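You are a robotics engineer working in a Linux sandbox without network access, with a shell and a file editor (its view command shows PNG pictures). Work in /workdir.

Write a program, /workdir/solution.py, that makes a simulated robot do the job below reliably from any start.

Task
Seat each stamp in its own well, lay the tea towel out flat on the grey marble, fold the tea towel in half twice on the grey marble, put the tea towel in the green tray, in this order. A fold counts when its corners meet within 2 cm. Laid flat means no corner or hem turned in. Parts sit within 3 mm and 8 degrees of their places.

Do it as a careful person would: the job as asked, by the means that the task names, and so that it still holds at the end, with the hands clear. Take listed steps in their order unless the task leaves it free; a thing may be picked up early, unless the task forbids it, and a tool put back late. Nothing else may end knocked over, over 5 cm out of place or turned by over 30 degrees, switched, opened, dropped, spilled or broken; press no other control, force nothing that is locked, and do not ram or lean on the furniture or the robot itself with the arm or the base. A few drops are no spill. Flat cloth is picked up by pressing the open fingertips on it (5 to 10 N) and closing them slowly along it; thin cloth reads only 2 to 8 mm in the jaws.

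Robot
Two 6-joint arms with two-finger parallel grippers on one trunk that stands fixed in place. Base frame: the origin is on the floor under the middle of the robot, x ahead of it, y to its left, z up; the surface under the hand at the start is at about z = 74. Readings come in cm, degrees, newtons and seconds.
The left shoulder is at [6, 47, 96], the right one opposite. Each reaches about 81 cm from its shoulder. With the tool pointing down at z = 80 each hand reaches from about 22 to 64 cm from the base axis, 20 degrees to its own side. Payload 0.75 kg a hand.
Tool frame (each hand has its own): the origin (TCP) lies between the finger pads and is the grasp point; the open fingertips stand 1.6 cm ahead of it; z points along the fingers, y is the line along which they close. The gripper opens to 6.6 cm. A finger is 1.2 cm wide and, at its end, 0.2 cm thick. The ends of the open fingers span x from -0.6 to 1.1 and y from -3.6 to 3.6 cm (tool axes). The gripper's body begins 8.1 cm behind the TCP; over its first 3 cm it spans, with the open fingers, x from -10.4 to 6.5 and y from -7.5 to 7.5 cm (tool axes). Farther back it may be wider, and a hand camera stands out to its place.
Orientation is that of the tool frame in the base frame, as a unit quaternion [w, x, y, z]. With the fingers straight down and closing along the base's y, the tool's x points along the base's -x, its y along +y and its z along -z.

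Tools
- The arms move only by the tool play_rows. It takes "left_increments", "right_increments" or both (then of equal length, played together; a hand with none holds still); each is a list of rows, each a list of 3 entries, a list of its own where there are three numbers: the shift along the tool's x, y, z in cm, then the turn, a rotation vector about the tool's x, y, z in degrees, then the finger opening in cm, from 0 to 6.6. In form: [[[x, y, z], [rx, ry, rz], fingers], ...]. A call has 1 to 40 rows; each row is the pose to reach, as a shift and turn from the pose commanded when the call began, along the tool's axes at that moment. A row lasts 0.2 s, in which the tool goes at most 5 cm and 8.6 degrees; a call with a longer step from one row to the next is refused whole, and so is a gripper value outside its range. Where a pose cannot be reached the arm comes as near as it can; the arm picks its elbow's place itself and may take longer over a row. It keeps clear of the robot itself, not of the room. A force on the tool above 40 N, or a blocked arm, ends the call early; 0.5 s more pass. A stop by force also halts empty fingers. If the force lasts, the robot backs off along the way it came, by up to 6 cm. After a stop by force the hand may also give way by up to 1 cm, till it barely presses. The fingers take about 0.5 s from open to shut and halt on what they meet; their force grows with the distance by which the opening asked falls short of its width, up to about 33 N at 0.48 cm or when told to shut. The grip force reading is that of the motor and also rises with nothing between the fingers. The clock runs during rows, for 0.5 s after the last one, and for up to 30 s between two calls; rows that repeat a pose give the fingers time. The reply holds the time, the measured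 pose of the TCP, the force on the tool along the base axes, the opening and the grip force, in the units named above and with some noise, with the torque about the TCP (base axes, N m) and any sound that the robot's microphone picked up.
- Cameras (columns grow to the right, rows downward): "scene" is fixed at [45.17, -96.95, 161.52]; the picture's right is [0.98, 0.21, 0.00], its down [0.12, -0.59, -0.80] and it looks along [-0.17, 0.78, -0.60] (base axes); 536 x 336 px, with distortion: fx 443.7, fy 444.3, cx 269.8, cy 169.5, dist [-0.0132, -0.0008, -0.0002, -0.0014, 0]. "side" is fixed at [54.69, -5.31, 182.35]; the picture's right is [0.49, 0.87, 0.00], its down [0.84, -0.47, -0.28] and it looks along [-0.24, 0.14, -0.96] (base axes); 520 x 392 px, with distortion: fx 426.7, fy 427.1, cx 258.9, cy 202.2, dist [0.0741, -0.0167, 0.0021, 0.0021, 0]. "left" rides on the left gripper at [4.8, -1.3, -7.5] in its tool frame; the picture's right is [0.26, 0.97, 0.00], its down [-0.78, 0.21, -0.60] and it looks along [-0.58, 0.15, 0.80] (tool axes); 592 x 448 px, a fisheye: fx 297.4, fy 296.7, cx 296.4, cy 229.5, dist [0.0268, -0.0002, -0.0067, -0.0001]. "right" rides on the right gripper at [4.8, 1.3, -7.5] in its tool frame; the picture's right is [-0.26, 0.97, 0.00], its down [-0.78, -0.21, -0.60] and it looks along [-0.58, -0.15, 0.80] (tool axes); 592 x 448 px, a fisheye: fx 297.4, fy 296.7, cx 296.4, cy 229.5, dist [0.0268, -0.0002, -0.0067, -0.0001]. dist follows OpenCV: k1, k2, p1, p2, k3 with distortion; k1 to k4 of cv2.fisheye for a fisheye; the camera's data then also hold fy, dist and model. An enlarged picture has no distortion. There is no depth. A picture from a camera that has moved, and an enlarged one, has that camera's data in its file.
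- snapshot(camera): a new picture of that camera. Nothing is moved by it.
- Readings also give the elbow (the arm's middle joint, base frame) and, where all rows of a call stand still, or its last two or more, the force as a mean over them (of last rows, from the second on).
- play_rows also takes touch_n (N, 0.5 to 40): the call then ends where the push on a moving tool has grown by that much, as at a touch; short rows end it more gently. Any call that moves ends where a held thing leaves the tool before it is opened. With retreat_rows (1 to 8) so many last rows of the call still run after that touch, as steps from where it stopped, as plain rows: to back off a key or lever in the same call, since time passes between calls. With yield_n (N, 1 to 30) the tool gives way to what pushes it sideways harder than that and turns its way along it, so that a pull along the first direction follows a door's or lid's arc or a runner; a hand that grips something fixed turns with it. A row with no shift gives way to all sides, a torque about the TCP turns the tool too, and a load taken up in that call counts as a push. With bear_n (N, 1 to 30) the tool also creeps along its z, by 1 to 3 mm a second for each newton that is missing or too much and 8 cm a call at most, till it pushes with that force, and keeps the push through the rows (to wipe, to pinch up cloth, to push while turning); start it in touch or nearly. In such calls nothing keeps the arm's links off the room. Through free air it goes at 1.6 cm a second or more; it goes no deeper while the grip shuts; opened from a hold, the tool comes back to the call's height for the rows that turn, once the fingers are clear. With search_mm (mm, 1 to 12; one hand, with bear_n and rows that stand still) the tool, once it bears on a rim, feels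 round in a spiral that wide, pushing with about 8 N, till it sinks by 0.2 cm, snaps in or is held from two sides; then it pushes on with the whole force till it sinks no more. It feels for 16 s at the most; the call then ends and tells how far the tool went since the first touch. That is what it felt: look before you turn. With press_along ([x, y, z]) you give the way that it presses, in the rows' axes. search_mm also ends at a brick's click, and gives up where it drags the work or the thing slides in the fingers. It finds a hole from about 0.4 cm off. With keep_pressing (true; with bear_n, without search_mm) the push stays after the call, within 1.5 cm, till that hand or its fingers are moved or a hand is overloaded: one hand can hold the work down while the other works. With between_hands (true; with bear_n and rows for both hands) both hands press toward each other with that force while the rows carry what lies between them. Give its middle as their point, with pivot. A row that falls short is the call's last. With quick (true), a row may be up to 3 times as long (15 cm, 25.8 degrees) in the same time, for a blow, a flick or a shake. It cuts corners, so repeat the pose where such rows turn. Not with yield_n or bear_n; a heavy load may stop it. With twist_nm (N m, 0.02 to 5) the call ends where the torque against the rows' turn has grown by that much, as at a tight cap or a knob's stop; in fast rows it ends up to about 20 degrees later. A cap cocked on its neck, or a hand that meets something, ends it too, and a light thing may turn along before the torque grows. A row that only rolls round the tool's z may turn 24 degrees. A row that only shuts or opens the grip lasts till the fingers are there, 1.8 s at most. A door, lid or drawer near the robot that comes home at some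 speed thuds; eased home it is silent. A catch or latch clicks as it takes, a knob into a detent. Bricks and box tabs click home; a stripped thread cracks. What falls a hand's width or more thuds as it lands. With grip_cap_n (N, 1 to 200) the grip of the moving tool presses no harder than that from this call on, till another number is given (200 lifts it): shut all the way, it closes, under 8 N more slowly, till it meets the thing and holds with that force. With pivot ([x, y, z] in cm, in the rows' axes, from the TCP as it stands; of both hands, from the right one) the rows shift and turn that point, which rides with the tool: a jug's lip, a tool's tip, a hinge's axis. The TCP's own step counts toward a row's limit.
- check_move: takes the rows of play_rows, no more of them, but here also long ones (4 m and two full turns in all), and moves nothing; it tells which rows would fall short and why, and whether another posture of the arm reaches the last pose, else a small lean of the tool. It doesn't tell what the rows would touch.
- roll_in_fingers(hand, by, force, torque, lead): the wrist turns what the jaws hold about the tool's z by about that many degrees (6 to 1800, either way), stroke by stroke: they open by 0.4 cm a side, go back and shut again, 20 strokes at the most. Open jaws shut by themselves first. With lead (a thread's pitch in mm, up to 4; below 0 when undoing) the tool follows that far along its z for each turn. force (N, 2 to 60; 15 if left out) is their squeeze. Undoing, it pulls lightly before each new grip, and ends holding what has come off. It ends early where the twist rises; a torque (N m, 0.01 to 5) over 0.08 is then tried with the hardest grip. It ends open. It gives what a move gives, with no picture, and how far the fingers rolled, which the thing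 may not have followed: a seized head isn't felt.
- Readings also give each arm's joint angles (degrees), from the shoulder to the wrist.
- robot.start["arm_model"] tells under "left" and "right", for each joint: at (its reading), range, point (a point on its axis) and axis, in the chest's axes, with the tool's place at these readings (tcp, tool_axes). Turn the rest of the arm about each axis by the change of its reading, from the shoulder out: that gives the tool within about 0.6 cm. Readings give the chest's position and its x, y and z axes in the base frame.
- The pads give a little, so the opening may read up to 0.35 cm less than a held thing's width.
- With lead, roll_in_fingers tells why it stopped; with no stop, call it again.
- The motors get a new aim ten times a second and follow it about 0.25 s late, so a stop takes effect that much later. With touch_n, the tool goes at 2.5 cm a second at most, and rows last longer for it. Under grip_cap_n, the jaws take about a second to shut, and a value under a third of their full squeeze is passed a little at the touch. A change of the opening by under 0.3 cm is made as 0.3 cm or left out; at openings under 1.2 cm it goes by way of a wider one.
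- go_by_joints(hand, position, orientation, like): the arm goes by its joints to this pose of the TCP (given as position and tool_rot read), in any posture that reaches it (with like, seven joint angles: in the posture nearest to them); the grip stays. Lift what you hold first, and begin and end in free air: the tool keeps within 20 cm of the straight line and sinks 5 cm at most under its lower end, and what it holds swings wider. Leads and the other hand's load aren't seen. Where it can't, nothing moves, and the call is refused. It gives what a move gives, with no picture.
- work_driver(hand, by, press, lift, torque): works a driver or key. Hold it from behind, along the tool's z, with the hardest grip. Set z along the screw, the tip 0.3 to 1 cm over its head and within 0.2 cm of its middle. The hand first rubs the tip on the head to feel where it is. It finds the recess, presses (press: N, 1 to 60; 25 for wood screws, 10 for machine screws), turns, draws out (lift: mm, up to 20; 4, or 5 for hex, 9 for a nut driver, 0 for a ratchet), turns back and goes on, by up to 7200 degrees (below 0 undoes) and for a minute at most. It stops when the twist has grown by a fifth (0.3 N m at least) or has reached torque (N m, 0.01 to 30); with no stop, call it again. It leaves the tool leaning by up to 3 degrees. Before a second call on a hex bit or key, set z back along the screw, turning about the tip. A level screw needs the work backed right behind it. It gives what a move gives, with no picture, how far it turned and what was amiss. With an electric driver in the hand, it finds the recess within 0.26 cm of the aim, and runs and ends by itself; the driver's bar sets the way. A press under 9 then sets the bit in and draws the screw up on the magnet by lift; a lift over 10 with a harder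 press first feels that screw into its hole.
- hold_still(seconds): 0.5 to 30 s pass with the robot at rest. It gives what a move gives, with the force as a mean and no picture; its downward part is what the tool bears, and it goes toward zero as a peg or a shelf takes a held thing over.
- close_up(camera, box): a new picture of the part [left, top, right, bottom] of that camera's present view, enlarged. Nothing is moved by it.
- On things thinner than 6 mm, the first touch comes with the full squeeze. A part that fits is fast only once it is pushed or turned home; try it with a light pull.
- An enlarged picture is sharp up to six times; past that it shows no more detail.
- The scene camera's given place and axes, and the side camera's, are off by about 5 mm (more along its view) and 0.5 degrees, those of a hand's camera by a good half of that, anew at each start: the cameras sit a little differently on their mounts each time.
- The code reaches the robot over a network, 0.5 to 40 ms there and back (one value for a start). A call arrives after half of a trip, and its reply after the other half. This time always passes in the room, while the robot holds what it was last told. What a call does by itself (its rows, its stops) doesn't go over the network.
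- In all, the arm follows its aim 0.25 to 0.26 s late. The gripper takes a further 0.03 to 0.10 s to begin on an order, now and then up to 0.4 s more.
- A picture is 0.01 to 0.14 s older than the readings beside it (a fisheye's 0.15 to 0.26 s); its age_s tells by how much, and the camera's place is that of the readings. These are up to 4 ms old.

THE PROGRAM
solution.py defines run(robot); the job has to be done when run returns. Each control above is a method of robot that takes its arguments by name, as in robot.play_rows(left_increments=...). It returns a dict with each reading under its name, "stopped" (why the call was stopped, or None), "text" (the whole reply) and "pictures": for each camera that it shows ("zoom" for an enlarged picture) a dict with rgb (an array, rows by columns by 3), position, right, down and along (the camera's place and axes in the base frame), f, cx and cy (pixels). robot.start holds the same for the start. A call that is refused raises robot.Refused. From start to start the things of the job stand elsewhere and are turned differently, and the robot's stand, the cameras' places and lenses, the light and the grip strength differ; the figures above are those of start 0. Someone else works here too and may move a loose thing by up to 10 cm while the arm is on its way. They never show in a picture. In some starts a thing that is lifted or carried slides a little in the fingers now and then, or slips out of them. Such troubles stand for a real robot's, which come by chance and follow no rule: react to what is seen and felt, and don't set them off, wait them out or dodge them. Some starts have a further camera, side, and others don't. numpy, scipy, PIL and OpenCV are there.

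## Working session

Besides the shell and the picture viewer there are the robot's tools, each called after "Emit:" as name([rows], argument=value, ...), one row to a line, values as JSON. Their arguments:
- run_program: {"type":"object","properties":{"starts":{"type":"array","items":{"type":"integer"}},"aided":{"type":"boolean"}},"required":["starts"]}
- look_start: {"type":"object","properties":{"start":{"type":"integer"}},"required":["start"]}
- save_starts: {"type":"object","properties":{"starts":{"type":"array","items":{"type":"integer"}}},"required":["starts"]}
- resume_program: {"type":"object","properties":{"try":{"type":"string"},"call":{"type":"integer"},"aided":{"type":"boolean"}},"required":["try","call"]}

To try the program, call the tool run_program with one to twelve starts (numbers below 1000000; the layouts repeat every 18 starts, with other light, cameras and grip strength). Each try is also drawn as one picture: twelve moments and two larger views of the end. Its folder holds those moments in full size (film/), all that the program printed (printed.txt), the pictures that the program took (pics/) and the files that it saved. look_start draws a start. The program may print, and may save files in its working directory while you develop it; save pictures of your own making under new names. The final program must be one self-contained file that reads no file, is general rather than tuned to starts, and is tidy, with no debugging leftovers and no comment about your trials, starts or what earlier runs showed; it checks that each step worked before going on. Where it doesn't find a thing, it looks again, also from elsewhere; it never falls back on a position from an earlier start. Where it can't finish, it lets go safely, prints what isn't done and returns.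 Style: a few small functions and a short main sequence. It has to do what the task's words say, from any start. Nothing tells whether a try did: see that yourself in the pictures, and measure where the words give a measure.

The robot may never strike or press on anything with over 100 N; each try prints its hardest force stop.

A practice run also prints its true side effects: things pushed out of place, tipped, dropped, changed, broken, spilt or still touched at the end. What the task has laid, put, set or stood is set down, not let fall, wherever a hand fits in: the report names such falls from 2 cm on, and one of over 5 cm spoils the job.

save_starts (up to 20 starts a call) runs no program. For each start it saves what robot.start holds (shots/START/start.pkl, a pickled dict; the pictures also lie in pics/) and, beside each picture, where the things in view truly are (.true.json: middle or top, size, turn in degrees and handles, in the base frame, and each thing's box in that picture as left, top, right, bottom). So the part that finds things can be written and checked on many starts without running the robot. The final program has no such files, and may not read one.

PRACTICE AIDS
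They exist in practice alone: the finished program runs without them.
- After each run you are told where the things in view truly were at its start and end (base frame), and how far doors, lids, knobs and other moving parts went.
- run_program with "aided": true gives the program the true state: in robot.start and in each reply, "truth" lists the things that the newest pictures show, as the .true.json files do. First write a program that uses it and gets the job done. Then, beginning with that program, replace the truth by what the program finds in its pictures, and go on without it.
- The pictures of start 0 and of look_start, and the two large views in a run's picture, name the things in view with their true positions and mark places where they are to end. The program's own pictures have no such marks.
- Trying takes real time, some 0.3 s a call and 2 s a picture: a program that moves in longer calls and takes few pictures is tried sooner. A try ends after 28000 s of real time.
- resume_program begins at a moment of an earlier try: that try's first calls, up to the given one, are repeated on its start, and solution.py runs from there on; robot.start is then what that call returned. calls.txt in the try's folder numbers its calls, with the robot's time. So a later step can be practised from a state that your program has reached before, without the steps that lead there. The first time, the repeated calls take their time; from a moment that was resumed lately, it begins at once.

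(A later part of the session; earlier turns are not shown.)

```bash
cd /workdir && python3 dev/brief.py runs/073_start* 2>&1 | head -300
```

```text
runs/073_start0 
  65s SURVEY 0.24 mis18.58 18.58 z[0.0,0.0,0.0,2.7] | L:c2@4.7/w5.5/l0 ok[0.17]; trail 
  114s SURVEY 0.24 mis17.47 17.47 z[0.0,1.6,2.1,0.0] | L:c0@1.4/w3.4/l1 ok[0.26]; 0.58,1,-84; trail none; trail none; trail none; trail R:c2@3.6/w3.4/l9 ok[0.26]; 0.77,1,6; span45.5; 
  !the wrong flap of the towel lies on top; starting anew
  
  290s SURVEY 0.37 mis13.37 9.03 z[3.9,0.0,0.0,0.6] | 
  !FAILED Trouble('the towel could not be laid flat')
  END 290 /1491
runs/073_start10 
  66s SURVEY 0.21 mis17.97 15.93 z[0.0,0.0,0.0,3.4] | L:c0@2.3/w3.4/l0 ok[0.27]; 0.73,1,30; trail R:c1@4.4/w3.4/l13 ok[0.19]; 0.61,-1,96; span45.6; 
  !the wrong flap of the towel lies on top; starting anew
  
  181s SURVEY 0.31 mis15.2 5.32 z[1.7,0.1,1.2,0.2] | L:c3@1.8/w3.4/l0 ok[0.29]; 0.56,1,-48; trail R:c1@4.0/w3.4/l3 ok[0.24]; 0.75,-1,42; span45.6; R:c2@0.7/w3.4/l7 ok[0.26]; 0.91,-1,66; span40.5; 
  325s SURVEY 0.98 mis0.94 12.56 z[0.5,0.0,0.0,0.0] | END 325 /1452
runs/073_start11 
  64s SURVEY 0.2 mis18.0 18.0 z[0.0,0.0,0.0,3.7] | L:c0@2.0/w3.4/l1 ok[0.27]; 0.85,1,24; trail R:c2@3.6/w3.4/l3 ok[0.24]; 0.82,-1,78; span45.4; R:c1@1.0/w3.4/l3 ok[0.19]; 0.72,-1,48; span39.9; 
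  202s SURVEY 0.98 mis0.97 12.59 z[0.8,0.0,0.0,0.0] | 
  !middle line {'left': array([54.82, 13.17]), 'right': array([28.57, 13.58])}
  
  228s SURVEY 0.95 mis2.38 12.54 z[0.0,0.0,0.0,0.0] | 
  !middle line {'left': array([54.9, 12.6]), 'right': array([28.89,  8.73])}
  L:c3@20.1/w3.4/l9 ok[0.24]; R:c1@19.3/w3.4/l13 ok[0.27]; L:c3@23.3/w6.4/l1 ok[0.3]; R:c3@12.7/w6.4/l8 ok[0.38]; 
  ![356.9s/1485s] shut left at [40.19 11.79 76.31] off [ 0.08 -0.21  0.4 ] F[-14.4, 7.1, 8.0] gap 0.3 q[ 32  58  
  
  !shut [[25.5,1.5,74.3],[25.4,1.8,74.4],[23.2,2.2,74.1],[24.9,2.3,74.6]] 76.6 MAX 2.4 01/23 0.3 1.8 03/12 1.0 2.
  ok[0.27]; 
  !end [[51.3,41.6,74.5],[51.1,41.6,74.7],[50.7,40.3,74.5],[50.6,41.9,75.0]] 76.8 MAX 1.7 01/23 0.3 1.7 03/12 0.9
  
  !tray  None
  END 358 /1491
runs/073_start15 
  65s SURVEY 0.2 mis16.94 15.75 z[0.0,0.0,0.0,3.1] | L:c0@3.1/w3.4/l1 ok[0.19]; 0.58,1,36; trail none; trail none; trail none; 
  !note: 173.6 play_rows ['stopped in row 28 (left hand): the held thing left the tool; the commanded pose is now
  
  !the arms were held up; starting anew
  
  187s SURVEY 0.33 mis14.32 4.23 z[0.0,0.0,0.2,0.0] | none; L:c3@2.5/w3.4/l1 ok[0.23]; 0.73,1,84; trail R:c1@4.0/w3.4/l8 ok[0.27]; 0.62,1,0; span45.4; 
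  !the wrong flap of the towel lies on top; starting anew
  
  307s SURVEY 0.4 mis11.32 11.32 z[0.0,0.4,0.5,0.0] | 
  !FAILED Trouble('the towel could not be laid flat')
  END 307 /1366
runs/073_start16 
  64s SURVEY 0.21 mis18.28 18.28 z[0.0,0.0,0.0,2.0] | L:c0@2.2/w3.4/l1 ok[0.26]; 0.81,1,30; trail R:c2@3.3/w3.4/l1 ok[0.26]; 0.85,1,6; span45.3; R:c1@0.5/w3.4/l7 ok[0.22]; 0.73,-1,42; span40.2; 
  205s SURVEY 0.98 mis0.67 12.06 z[0.0,0.1,0.2,0.0] | 
  !middle line {'left': array([54.8 , 12.96]), 'right': array([28.79, 13.81])}
  
  228s SURVEY 0.94 mis2.67 12.3 z[0.0,0.1,0.2,0.0] | 
  !middle line {'left': array([54.89, 12.26]), 'right': array([29.21,  8.67])}
  L:c3@20.3/w3.4/l9 ok[0.26]; R:c1@19.2/w3.4/l11 ok[0.26]; L:c3@21.9/w6.4/l1 ok[0.38]; R:c0@11.7/w6.4/l8 ok[0.38]; 
  ![357.8s/1441s] shut left at [41.18 13.01 76.26] off [ 0.17 -0.16  0.35] F[-16.4, 8.1, 7.0] gap 0.35 q[ 31  59 
  
  !shut [[30.1,-0.7,74.5],[27.5,1.9,74.2],[28.0,3.7,74.7],[27.5,3.8,74.8]] 76.9 MAX 5.2 01/23 3.7 0.5 03/12 5.2 1
  ok[0.32]; 
  !end [[53.9,41.9,76.0],[51.3,39.6,74.7],[49.7,40.4,75.2],[49.5,39.9,75.4]] 77.8 MAX 4.9 01/23 3.7 0.6 03/12 4.9
  
  !tray  {'centre': [41.1, 46.8, 75.1], 'yaw': -93.0, 'tilt': 0, 'foot_top_z': [74.0, 76.2]}
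  END 359 /1449
runs/073_start17 
  66s SURVEY 0.21 mis17.27 17.27 z[0.0,0.1,0.0,2.4] | L:c0@2.0/w3.4/l1 ok[0.25]; 0.81,1,36; trail R:c2@2.8/w3.4/l0 ok[0.2]; 0.67,-1,66; span45.5; R:c1@1.9/w3.4/l3 
  !note: 173.1 play_rows ['stopped in row 4 (right hand): the held thing left the tool; the commanded pose is now
  MISS[0.0]; 
  !note: 186.2 play_rows ["right hand out of reach, approached as far as the arm can: row 1 (row 1: the arm can't
  
  !note: 187.1 play_rows ["right hand out of reach, approached as far as the arm can: row 1 (row 1: the arm can't
  
  !note: 188.1 play_rows ["right hand out of reach, approached as far as the arm can: row 1 (row 1: the arm can't
  
  !note: 189.0 play_rows ["right hand out of reach, approached as far as the arm can: row 1 (row 1: the arm can't
  R:c1@0.3/w4.2/l1 ok[0.25]; 0.78,-1,54; span40.6; 
  218s SURVEY 0.93 mis2.26 12.59 z[0.8,0.0,0.0,0.1] | R:c1@1.3/w3.4/l0 ok[0.25]; 0.87,-1,84; L:c0@2.9/w3.4/l0 ok[0.31]; 0.74,1,-90; span40.7; 
  289s SURVEY 0.96 mis2.43 12.77 z[0.1,0.1,0.0,0.1] | 
  !FAILED Trouble('the towel could not be laid flat')
  END 289 /1191
runs/073_start2 
  66s SURVEY 0.2 mis16.85 16.48 z[0.0,0.0,0.0,2.5] | none; L:c2@1.0/w3.4/l1 ok[0.26]; 0.79,1,-126; trail none; trail none; trail none; trail R:c0@7.7/w3.4/l31 ok[0.18]; 0.78,1,12; span45.1; none; 
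  !no long edge of the towel lies free; starting anew
  
  248s SURVEY 0.36 mis13.74 7.15 z[1.0,0.6,1.8,1.0] | L:c0@2.1/w3.4/l22 ok[0.15]; 0.53,1,60; 
  !the towel slipped out of the fingers; starting anew
  
  297s SURVEY 0.15 mis28.53 28.53 z[1.1,-4.8,-13.6,-4.1] | 
  !FAILED Trouble('the towel could not be laid flat')
  END 297 /1302
runs/073_start3 
  66s SURVEY 0.21 mis18.17 18.17 z[0.0,0.0,0.0,0.0] | L:c0@2.4/w3.4/l1 ok[0.3]; 0.78,1,36; trail R:c2@2.9/w3.4/l1 ok[0.19]; 0.94,1,24; span45.4; R:c1@0.9/w3.4/l3 ok[0.27]; 0.76,-1,42; span40.6; 
  204s SURVEY 0.98 mis2.42 12.39 z[1.5,0.0,0.0,0.0] | none; L:c0@2.2/w3.4/l0 ok[0.27]; 0.55,1,-90; trail R:c2@4.8/w3.4/l1 ok[0.23]; 0.84,1,24; span45.3; R:c1@1.2/w3.4/l9 ok[0.23]; 0.8,-1,54; span40.1; 
  339s SURVEY 0.96 mis1.4 12.31 z[1.0,0.0,0.1,0.0] | END 339 /1413
runs/073_start4 
  64s SURVEY 0.21 mis15.29 15.03 z[0.0,0.0,0.0,3.1] | L:c0@2.1/w3.4/l1 ok[0.2]; 0.79,1,30; trail R:c2@3.8/w3.4/l1 ok[0.23]; 0.85,1,18; span45.6; R:c1@0.8/w3.4/l5 ok[0.29]; 0.77,-1,48; span40.5; 
  207s SURVEY 0.97 mis0.75 12.37 z[0.3,0.0,0.5,0.0] | 
  !middle line {'left': array([55.48, 12.92]), 'right': array([29.46, 13.97])}
  
  229s SURVEY 0.95 mis2.15 12.25 z[0.0,0.0,0.5,0.0] | 
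  !middle line {'left': array([55.58, 12.35]), 'right': array([29.7 ,  8.58])}
  L:c3@20.2/w3.4/l11 ok[0.23]; R:c1@19.0/w3.4/l12 ok[0.23]; L:c3@23.4/w6.4/l1 ok[0.29]; R:c3@11.8/w6.4/l8 ok[0.38]; 
  ![374.6s/1723s] shut left at [40.99 11.86 76.23] off [ 0.04 -0.13  0.32] F[-16.1, 8.7, 7.5] gap 0.38 q[ 31  59 
  
  !shut [[26.6,1.3,74.3],[26.0,2.0,74.2],[25.6,1.5,74.3],[27.3,1.3,74.6]] 76.6 MAX 1.7 01/23 0.9 1.7 03/12 0.8 0.
  ok[0.32]; 
  !end [[51.0,42.8,74.7],[50.4,42.5,74.7],[51.1,42.6,74.8],[51.2,44.2,75.0]] 76.7 MAX 1.9 01/23 0.7 1.6 03/12 1.4
  
  !tray  None
  END 376 /1729
runs/073_start7 
  65s SURVEY 0.2 mis20.19 20.19 z[0.0,0.0,0.0,4.0] | L:c0@1.4/w3.4/l1 ok[0.23]; 0.84,1,24; trail none; trail none; trail R:c2@3.9/w3.4/l0 ok[0.2]; 0.78,1,6; span45.3; R:c1@0.8/w3.4/l1 ok[0.27]; 0.87,-1,60; span40.6; 
  250s SURVEY 0.87 mis2.64 10.68 z[0.9,0.0,0.0,0.0] | L:c3@4.8/w5.5/l1 ok[0.2]; trail 
  295s SURVEY 0.2 mis17.29 17.29 z[0.0,0.0,0.0,2.9] | 
  !FAILED Trouble('the towel could not be laid flat')
  END 295 /1147
runs/073_start8 
  64s SURVEY 0.21 mis16.12 16.12 z[0.0,0.0,0.0,2.9] | L:c0@2.3/w3.4/l13 ok[0.25]; 0.81,1,30; trail R:c2@5.8/w3.4/l1 ok[0.17]; 0.83,-1,66; span45.4; R:c1@0.9/w3.4/l1 ok[0.27]; 0.72,-1,54; span40.5; 
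  210s SURVEY 0.96 mis1.85 12.58 z[0.0,0.0,0.1,0.0] | R:c1@0.8/w3.4/l0 ok[0.29]; 0.87,-1,90; L:c0@3.0/w3.4/l1 ok[0.27]; 0.81,1,-90; span41.0; 
  280s SURVEY 0.98 mis2.02 12.54 z[0.1,0.0,0.0,0.0] | 
  !FAILED Trouble('the towel could not be laid flat')
  END 280 /1114
runs/073_start9 
  63s SURVEY 0.2 mis17.64 17.64 z[0.0,0.0,0.0,3.3] | L:c0@1.8/w3.4/l1 ok[0.27]; 0.61,1,30; trail R:c2@4.0/w3.4/l11 ok[0.23]; 0.89,-1,54; span45.4; 
  !the wrong flap of the towel lies on top; starting anew
  
  178s SURVEY 0.31 mis14.03 7.29 z[1.7,0.0,0.0,0.0] | L:c3@0.8/w3.4/l1 ok[0.27]; 0.64,1,-36; trail R:c1@4.0/w3.4/l11 ok[0.23]; 0.81,-1,42; span45.3; none; 
  !no long edge of the towel lies free; starting anew
  
  290s SURVEY 0.36 mis10.95 7.31 z[0.0,0.0,0.0,1.7] | 
  !FAILED Trouble('the towel could not be laid flat')
  END 290 /1192
```

```bash
cd /workdir && cat dev/src/e_cloth.py
```

```text
# ---------------------------------------------------------------- handling cloth

TIPS = vec(0.25, 0, FINGERTIP)
INWARD = {"left": -90, "right": 90}
INSET = 1.2
OVER_BODY = 11
BLUE_LENGTH = LENGTH - WHITE_STRIPE
SPAN = BLUE_LENGTH - 2 * INSET


def box(middle, half):
    return np.array([at(middle + np.multiply(half, signs), TABLE) for signs in itertools.product((-1, 0, 1), repeat=2)])


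def out_of_view(arms, hand, pose, points):
    """By how many pixels points would lie outside of the picture or behind the fingertips, with the tool at this pose."""
    camera = carried(arms.camera(hand), arms.pose(hand), pose)
    tips = project(camera, pose[0] + pose[1].apply([[1.1, -3.3, FINGERTIP], [1.1, 3.3, FINGERTIP]]))
    spots = project(camera, points)
    return max(0, -3 * spots.min(), (spots[:, 1] - np.polyval(np.polyfit(*tips.T, 1), spots[:, 0])).max())


def overlook(arms, hand, points, yaw=0):
    """A picture of these points, from as low and as nearly overhead as will show them best."""
    centre, yaw, views = points.mean(0)[:2], yaw + 15 * SIGN[hand], []
    for height, back in itertools.product(range(87, 130, 5), range(-2, 24, 3)):
        place = at(centre - back * way(yaw) - max(height - 93, 0) / 2.5 * way(heading(hand, centre)), height)
        turn = upright(hand, place, yaw)
        if room(hand, place, turn) >= 5 and place[0] > 10:
            views.append((out_of_view(arms, hand, (place, turn), points), place, turn))
            if views[-1][0] == 0:
                break
    if not views:
        raise Trouble("there is no place to look from")
    arms.fingers(hand, OPEN)
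    arms.jump(hand, *min(views, key=lambda view: view[0])[1:])
    return arms.look(hand, points)


def find_tray(arms, near):
    for offset in ((0, 0), (0, 0), (0, 14), (0, -16), (0, -32)):
        seen = see_tray(overlook(arms, "left", box(near + offset, TRAY / 2 + 3), -90))
        if seen and np.abs(seen[1] - TRAY).max() < 1.5:
            return seen[0], seen[2]
        near = seen[0] if seen else near
    raise Trouble("the green tray was not found")


class Site:
    """Where the marble and the tray are, and the stretch of marble that the tray leaves free."""

    def __init__(self, arms):
        arms.park("right")
        sightings = []
        for y in (15, 30, 0, -15):
            sightings.append(see_marble(overlook(arms, "left", box(vec(41, y), MARBLE / 2 + 2))))
            self.marble, contrast = max(sightings, key=lambda seen: seen[1])
            if contrast > 0.12:
                break
        self.tray, self.tray_turn = find_tray(arms, self.marble + [0, 32])
        self.edge = self.marble[0] - MARBLE[0] / 2 - 2
        self.low = self.marble[1] - MARBLE[1] / 2
        rim = placed(box(vec(0, 0), TRAY / 2 - [1, 0]), np.r_[self.tray, 0, self.tray_turn, 0, 0])[:, 1].min()
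        self.middle = min(self.low + LENGTH / 2 + 1.3, (self.low + rim) / 2)

    def off_tray(self, places):
        """How far outside of the tray's rim places are."""
        return (np.abs((places - self.tray) @ np.transpose([way(self.tray_turn), way(self.tray_turn + 90)])) - TRAY / 2).max(-1)

    def is_open(self, spot):
        """Whether the fingers can come down on the worktop here."""
        return spot[0] > self.edge + 5.6 and spot[1] > self.low + 0.3 and self.off_tray(spot) > 1


def survey(arms, site):
    """The towel as it lies on the marble."""
    if not holds_cloth(arms, "right"):
        arms.park("right")
    pictures = [overlook(arms, "left", box(site.marble + [side * 10.5, 0], (10.5, MARBLE[1] / 2 + 1))) for side in (-1, 1)]
    return Towel(pictures, site.marble - MARBLE / 2 - [6, 2], site.marble + MARBLE / 2 + 6)


def tips_at(hand, point, yaw=None, lean=0):
    """The stop of a path that has the fingertips at a point."""
    turn = upright(hand, point + [0, 0, FINGERTIP], yaw, lean)
    return point - turn.apply(TIPS), turn, None


def tips_of(pose):
    return pose[0] + pose[1].apply(TIPS)


def yaw_of(turn):
    """The yaw that a tool would have if it were set upright."""
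    x, y, _, _ = turn.as_quat()
    return wrap(2 * np.degrees(np.arctan2(-x, y)))


def lean_of(arms, hand):
    return np.degrees(np.arccos(min(-arms.goal(hand)[1].apply([0, 0, 1])[2], 1)))


def carry(arms, paths, step=2.0):
    """Follow paths with cloth in the hands."""
    if not arms.follow(paths, step):
        raise Trouble("the arms were held up")
    if not all(holds_cloth(arms, hand) for hand in paths):
        raise Trouble("the towel slipped out of the fingers")


def holds_cloth(arms, hand):
    return arms.grip[hand] == 0 and arms.gap(hand) > 0.07


def pinch_turn(hand, spot, yaw, towards, least=0, most=34):
    """The most upright turn, leaning toward one of these bearings, with which the fingertips reach a spot."""
    turns = (tool(yaw, lean, toward) for lean in np.arange(least, most + 1, 2) for toward in towards)
    return next((turn for turn in turns if room(hand, at(spot, TABLE) - turn.apply(TIPS), turn) >= 4), None)


def pinch(arms, hand, spot, turn, width, force=6, astride=0):
    """Press the open fingertips on the cloth and close them along it. Unless they are to stand astride something
    so many cm high, they come down shut and open at the bottom, which pushes overhanging folds aside."""
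    point = at(spot - 0.3 * way(heading(hand, spot)), TABLE + 0.6 + astride) - turn.apply(TIPS)
    over = point + [0, 0, 5]
    high = at(over, max(arms.goal(hand)[0][2], over[2]))
    arms.follow({hand: [(high, upright(hand, high, yaw_of(turn)), width if astride else 0.6), (over, turn, None)]})
    if not arms.sink(hand, point, 1.3 + astride):
        raise Trouble("the fingers met something beside the towel")
    arms.fingers(hand, width, width)
    press = dict(bear_n=force, press_along=turn.inv().apply([0, 0, -1]).tolist())
    arms.fingers(hand, *[width] * 5, **press)
    for _ in range(3):
        if arms.fingers(hand, arms.gap(hand) * 2 / 3, arms.gap(hand) / 3, 0, 0, **press):
            break
    arms.grip[hand] = 0


def lift(arms, hand, by=3):
    """Raise the pinched cloth a little. False if the hand comes up empty."""
    arms.shift(hand, vec(0, 0, by), step=1)
    for either in HANDS:
        arms.recover_aim(either)
    return holds_cloth(arms, hand)


def let_go(arms, *hands, ahead=(0, 0)):
    """Open the fingers and draw them off the cloth, over the edge that they held."""
    def stop(hand, by, lean):
        return tips_at(hand, tips_of(arms.goal(hand)) + by, yaw_of(arms.goal(hand)[1]), lean)[:2]
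    arms.follow({hand: [(None, None, 2.0)] * 3 + [(*stop(hand, at(ahead, 1.2), lean_of(arms, hand)), None)] for hand in hands}, step=0.8)
    arms.follow({hand: [(*stop(hand, vec(0, -3 * SIGN[hand], 8), 10), OPEN)] for hand in hands})


def set_down(arms, site):
    """Lower whatever the hands still hold onto the marble, and open them."""
    holding = [hand for hand in HANDS if holds_cloth(arms, hand)]
    for hand in HANDS:
        if hand not in holding:
            arms.follow({hand: [(None, None, 3.0), (at(arms.goal(hand)[0], max(arms.goal(hand)[0][2], 88)), None, OPEN)]})
            arms.park(hand)
    if holding:
        places = {"left": vec(38, site.middle + 8), "right": vec(34, site.low + 10)}
        arms.follow({hand: [tips_at(hand, at(places[hand], z), INWARD[hand]) for z in (100, TABLE + 5)] for hand in holding})
        let_go(arms, *holding)


# ---------------------------------------------------------------- spreading the towel

def long_hem_grip(corner, width, inward=0):
    """Spot and yaw for fingers that close across the long hem at a corner."""
    return corner.place + (INSET + inward) * corner.along + (width / 2 - 0.5 + inward) * corner.across, bearing(corner.along)


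def short_hem_grip(corner, width):
    """The same across the short hem, which needs only a narrow strip to lie free."""
    return corner.place + (width / 2 - 0.7) * corner.along + 0.95 * corner.across, bearing(corner.across) - 10


def inner_grip(corner, width):
    """A grip so far inside of a corner that it leaves no crease in the hems."""
    return long_hem_grip(corner, width, 2.2)


def reach_for(site, hand, spot, yaw):
    """Spot and turn for a pinch; None if that is out of reach."""
    yaw = heading(hand, spot) + np.clip(wrap(yaw - heading(hand, spot)), -167, 167)
    turn = pinch_turn(hand, spot, yaw, [yaw, yaw + 180])
    return (spot, turn) if turn is not None and site.is_open(spot) else None


def take_corner(arms, site, hand, near, reach, suits, grip=long_hem_grip):
    """Pick up the best corner that a close look shows within some cm of a place; gives it, or None."""
    for width in (3.4, 4.2, 5.0):
        for _ in range(3):
            picture = view_from_above(arms, hand, near, 89 + reach / 2, 0, box(near, reach + 6))
            corners = [c for c in Towel([picture], near - reach - 8, near + reach + 8).corners()
                       if c.score > 0.4 and norm(c.place - near) < reach and suits(c) and reach_for(site, hand, *grip(c, width))]
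            if not corners:
                return None
            corner, centred = corners[0], norm(corners[0].place - near) < 4
            near, reach = corner.place, 5
            if centred:
                break
        pinch(arms, hand, *reach_for(site, hand, *grip(corner, width)), width, force=2 * width)
        if lift(arms, hand) and arms.gap(hand) > 0.14:
            return corner
        arms.fingers(hand, OPEN)
    return None


def take_first_corner(arms, site, towel):
    """Pick the towel up with the left hand by a corner from which the short hem runs to the left of the long one."""
    def suits(corner):
        return corner.score > 0.5 and corner.sense > 0
    places = [towel.outline[site.off_tray(towel.outline).argmax()]] + [corner.place for corner in towel.corners() if suits(corner)]
    places = [place for place in places if norm(place - SHOULDER["left"][:2]) < 70][:3]
    return any(take_corner(arms, site, "left", place, 7, suits, short_hem_grip) for place in places)


def take_fold(arms, site, towel):
    """Pinch the towel with the left hand as near to the tray as the fingers have room."""
    inner = towel.points[cv2.erode(np.uint8(towel.shape), disc(2)) > 0][::7, :2]
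    for spot in inner[np.argsort(site.off_tray(inner))]:
        grip = site.off_tray(spot) > 3 and reach_for(site, "left", spot, heading("left", spot))
        if grip:
            view_from_above(arms, "left", spot, 90)
            pinch(arms, "left", *grip, 5.5, force=10, astride=1.4)
            return lift(arms, "left")
    return False


def trail(arms, site, spin):
    """The left hand lets the towel hang, and draws its lower end up over the worktop's edge; gives about where that end lies."""
    start = vec(site.edge - 2.5, np.clip(site.low + 3, -8, -2))
    here, turn = arms.goal("left")
    before = wrap(yaw_of(turn) - heading("left", here))

    def held(place, z, share=1):
        return tips_at("left", at(place, TABLE + z), heading("left", place) + before + share * (spin - before))
    arms.park("right")
    rise = [held(here, z, 0) for z in (22, 40) if TABLE + z > here[2]]
    carry(arms, {"left": rise + [held(start + [out, 0], 54, share) for out, share in ((12, 0), (5, 0.5), (0, 1))]}, step=3)
    arms.wait(1)
    carry(arms, {"left": [held(start + offset, z) for offset, z in (((0, 0), 45), ((12, 5.6), 42), ((34.5, 28), 31))]})
    return start + [13, 10]


def shake_out(arms, site, towel):
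    """Lift the heap straight up by any fold, and lay it down trailing, which brings out a corner."""
    if not take_fold(arms, site, towel):
        raise Trouble("the towel could not be picked up")
    trail(arms, site, 0)
    carry(arms, {"left": [tips_at("left", vec(48, site.middle + 6, TABLE + 4), INWARD["left"])]})
    let_go(arms, "left")


def take_far_corner(arms, site):
    """The right hand takes the corner that trails farthest behind the left hand, whichever face it shows."""
    def suits(corner):
        chord = tips_of(arms.goal("left")) - at(corner.place, TABLE)
        return corner.score > least and norm(chord) > 40.5 and unit(corner.along + corner.across) @ unit(chord[:2]) > 0.7
    for spin, least in ((-42, 0.6), (5, 0.6), (-90, 0.5), (50, 0.4)):
        if take_corner(arms, site, "right", trail(arms, site, spin), 13, suits, inner_grip):
            return
    raise Trouble("no trailing corner of the towel was found")


def stretch(arms, right, most, yaws):
    """Hang the towel between the hands and part them until it is taut; gives their distance then."""
    def apart(pose):
        return norm(tips_of(pose("left")) - tips_of(pose("right")))

    def halfway(hand):
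        point, turn = arms.goal(hand)
        return tips_at(hand, at((point + ends[hand]) / 2, TABLE + 24), yaws[hand] + wrap(yaw_of(turn) - yaws[hand]) / 2)
    first = np.clip(apart(arms.pose) - 1, 26, most - 5)
    ends = {"right": right, "left": right + [0, first, 0]}
    carry(arms, {hand: [halfway(hand), tips_at(hand, ends[hand], yaws[hand])] for hand in HANDS})
    lags = []
    for span in np.linspace(first, most, int((most - first) / 1.4) + 2)[1:]:
        carry(arms, {"left": [tips_at("left", right + [0, span, 0], yaws["left"])], "right": [(None, None, None)]})
        lags.append(span - apart(arms.pose))
        if lags[-1] > min(lags) + 0.8:
            break
    return apart(arms.pose)


def over_edge(depth, reach):
    """Distances from the worktop's edge, and heights, that draw cloth hanging so deep up over that edge."""
    return [(4, depth + 3), (-4, depth + 2), (-4, max(depth - 3.5, OVER_BODY)), (3, max(depth - 6, OVER_BODY)), (reach - 10, 4.4), (reach, 1.4)]


def lay(arms, site, right, most, path, yaws=INWARD, left_clear=0):
    """Stretch what the hands hold and lay it down, trailing, along distances from the worktop's edge and heights."""
    span = stretch(arms, vec(site.edge + np.clip(path[0][0], 8, 30), right, TABLE + 33), most, yaws) - 0.6
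    carry(arms, {"right": [tips_at("right", vec(site.edge + x, right, TABLE + z), yaws["right"]) for x, z in path],
                 "left": [tips_at("left", vec(site.edge + x, right + span, TABLE + max(z, left_clear)), yaws["left"]) for x, z in path]})


def take_long_edge(arms, site):
    """Lay the towel down double along a diagonal; the left hand keeps its corner, and the right takes the tip of the upper flap."""
    take_far_corner(arms, site)
    lay(arms, site, site.low + 3, 45.5, over_edge(23.5, 33.5), {"left": -60, "right": 90}, left_clear=4)
    let_go(arms, "right")
    kept = tips_of(arms.goal("left"))[:2]
    tip = kept + 42 * way(-122)
    towel = Towel([overlook(arms, "right", box(tip + [9, 6], 16), 30)], tip - 12, tip + 28)
    if abs(towel.stripe_way(tip + 20 * way(35), way(-32), 5) @ way(-32)) < 0.8:
        raise Trouble("the wrong flap of the towel lies on top")
    if not take_corner(arms, site, "right", tip, 9, lambda corner: corner.sense < 0 and corner.along @ unit(kept - corner.place) > 0.85):
        raise Trouble("no long edge of the towel lies free")


def long_edge(site, towel):
    """Two corners with a whole long edge between them, if the hands can reach them."""
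    corners = [corner for corner in towel.corners() if corner.score > 0.6]
    edges = []
    for left, right in itertools.permutations(corners, 2):
        edge, chord = {"right": right, "left": left}, left.place - right.place
        if (abs(norm(chord) - BLUE_LENGTH) < 2.5 and chord[1] > 20 and min(right.along @ unit(chord), -left.along @ unit(chord)) > 0.9
                and right.sense != left.sense and all(reach_for(site, hand, *long_hem_grip(edge[hand], 3.4)) for hand in HANDS)):
            edges.append(edge)
    return max(edges, key=lambda edge: min(corner.score for corner in edge.values()), default=None)


def lay_flat(arms, site, outward, yaws):
    """Lay the towel down by the long edge that the hands hold, with the same face up as where they took it."""
    path = over_edge(26.5, 33.5) if outward else [(41, 30), (34, 25), (15.5, 8), (8.2, 1.5)]
    lay(arms, site, site.middle - LENGTH / 2 + INSET, SPAN + 0.3, path, yaws)
    let_go(arms, *HANDS, ahead=(2 if outward else -1.5, 0))


def open_further(arms, site, towel):
    """Do what brings the towel nearer to lying flat."""
    edge = long_edge(site, towel)
    if edge:
        if not all(take_corner(arms, site, hand, corner.place, 4, lambda seen: seen.sense == corner.sense) for hand, corner in edge.items()):
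            raise Trouble("the corners of the towel were not caught")
        lay_flat(arms, site, edge["right"].sense > 0, INWARD)
    elif site.off_tray(towel.places).min() > -0.5 and take_first_corner(arms, site, towel):
        take_long_edge(arms, site)
        lay_flat(arms, site, False, {"left": -10, "right": 90})
    else:
        shake_out(arms, site, towel)


def spread(arms, site):
    """Lay the towel out flat; gives how it then lies."""
    for _ in range(ROUNDS[0]):
        towel = survey(arms, site)
        if towel.misfit(BLUE_LENGTH, WIDTH) < 1.5:
            return towel
        try:
            open_further(arms, site, towel)
        except Trouble as trouble:
            print(f"{trouble}; starting anew")
            set_down(arms, site)
    towel = survey(arms, site)
    if towel.misfit(BLUE_LENGTH, WIDTH) < 1.6:
        return towel
    raise Trouble("the towel could not be laid flat")


ROUNDS = [2]
HOOK = [lambda tag: None]
```

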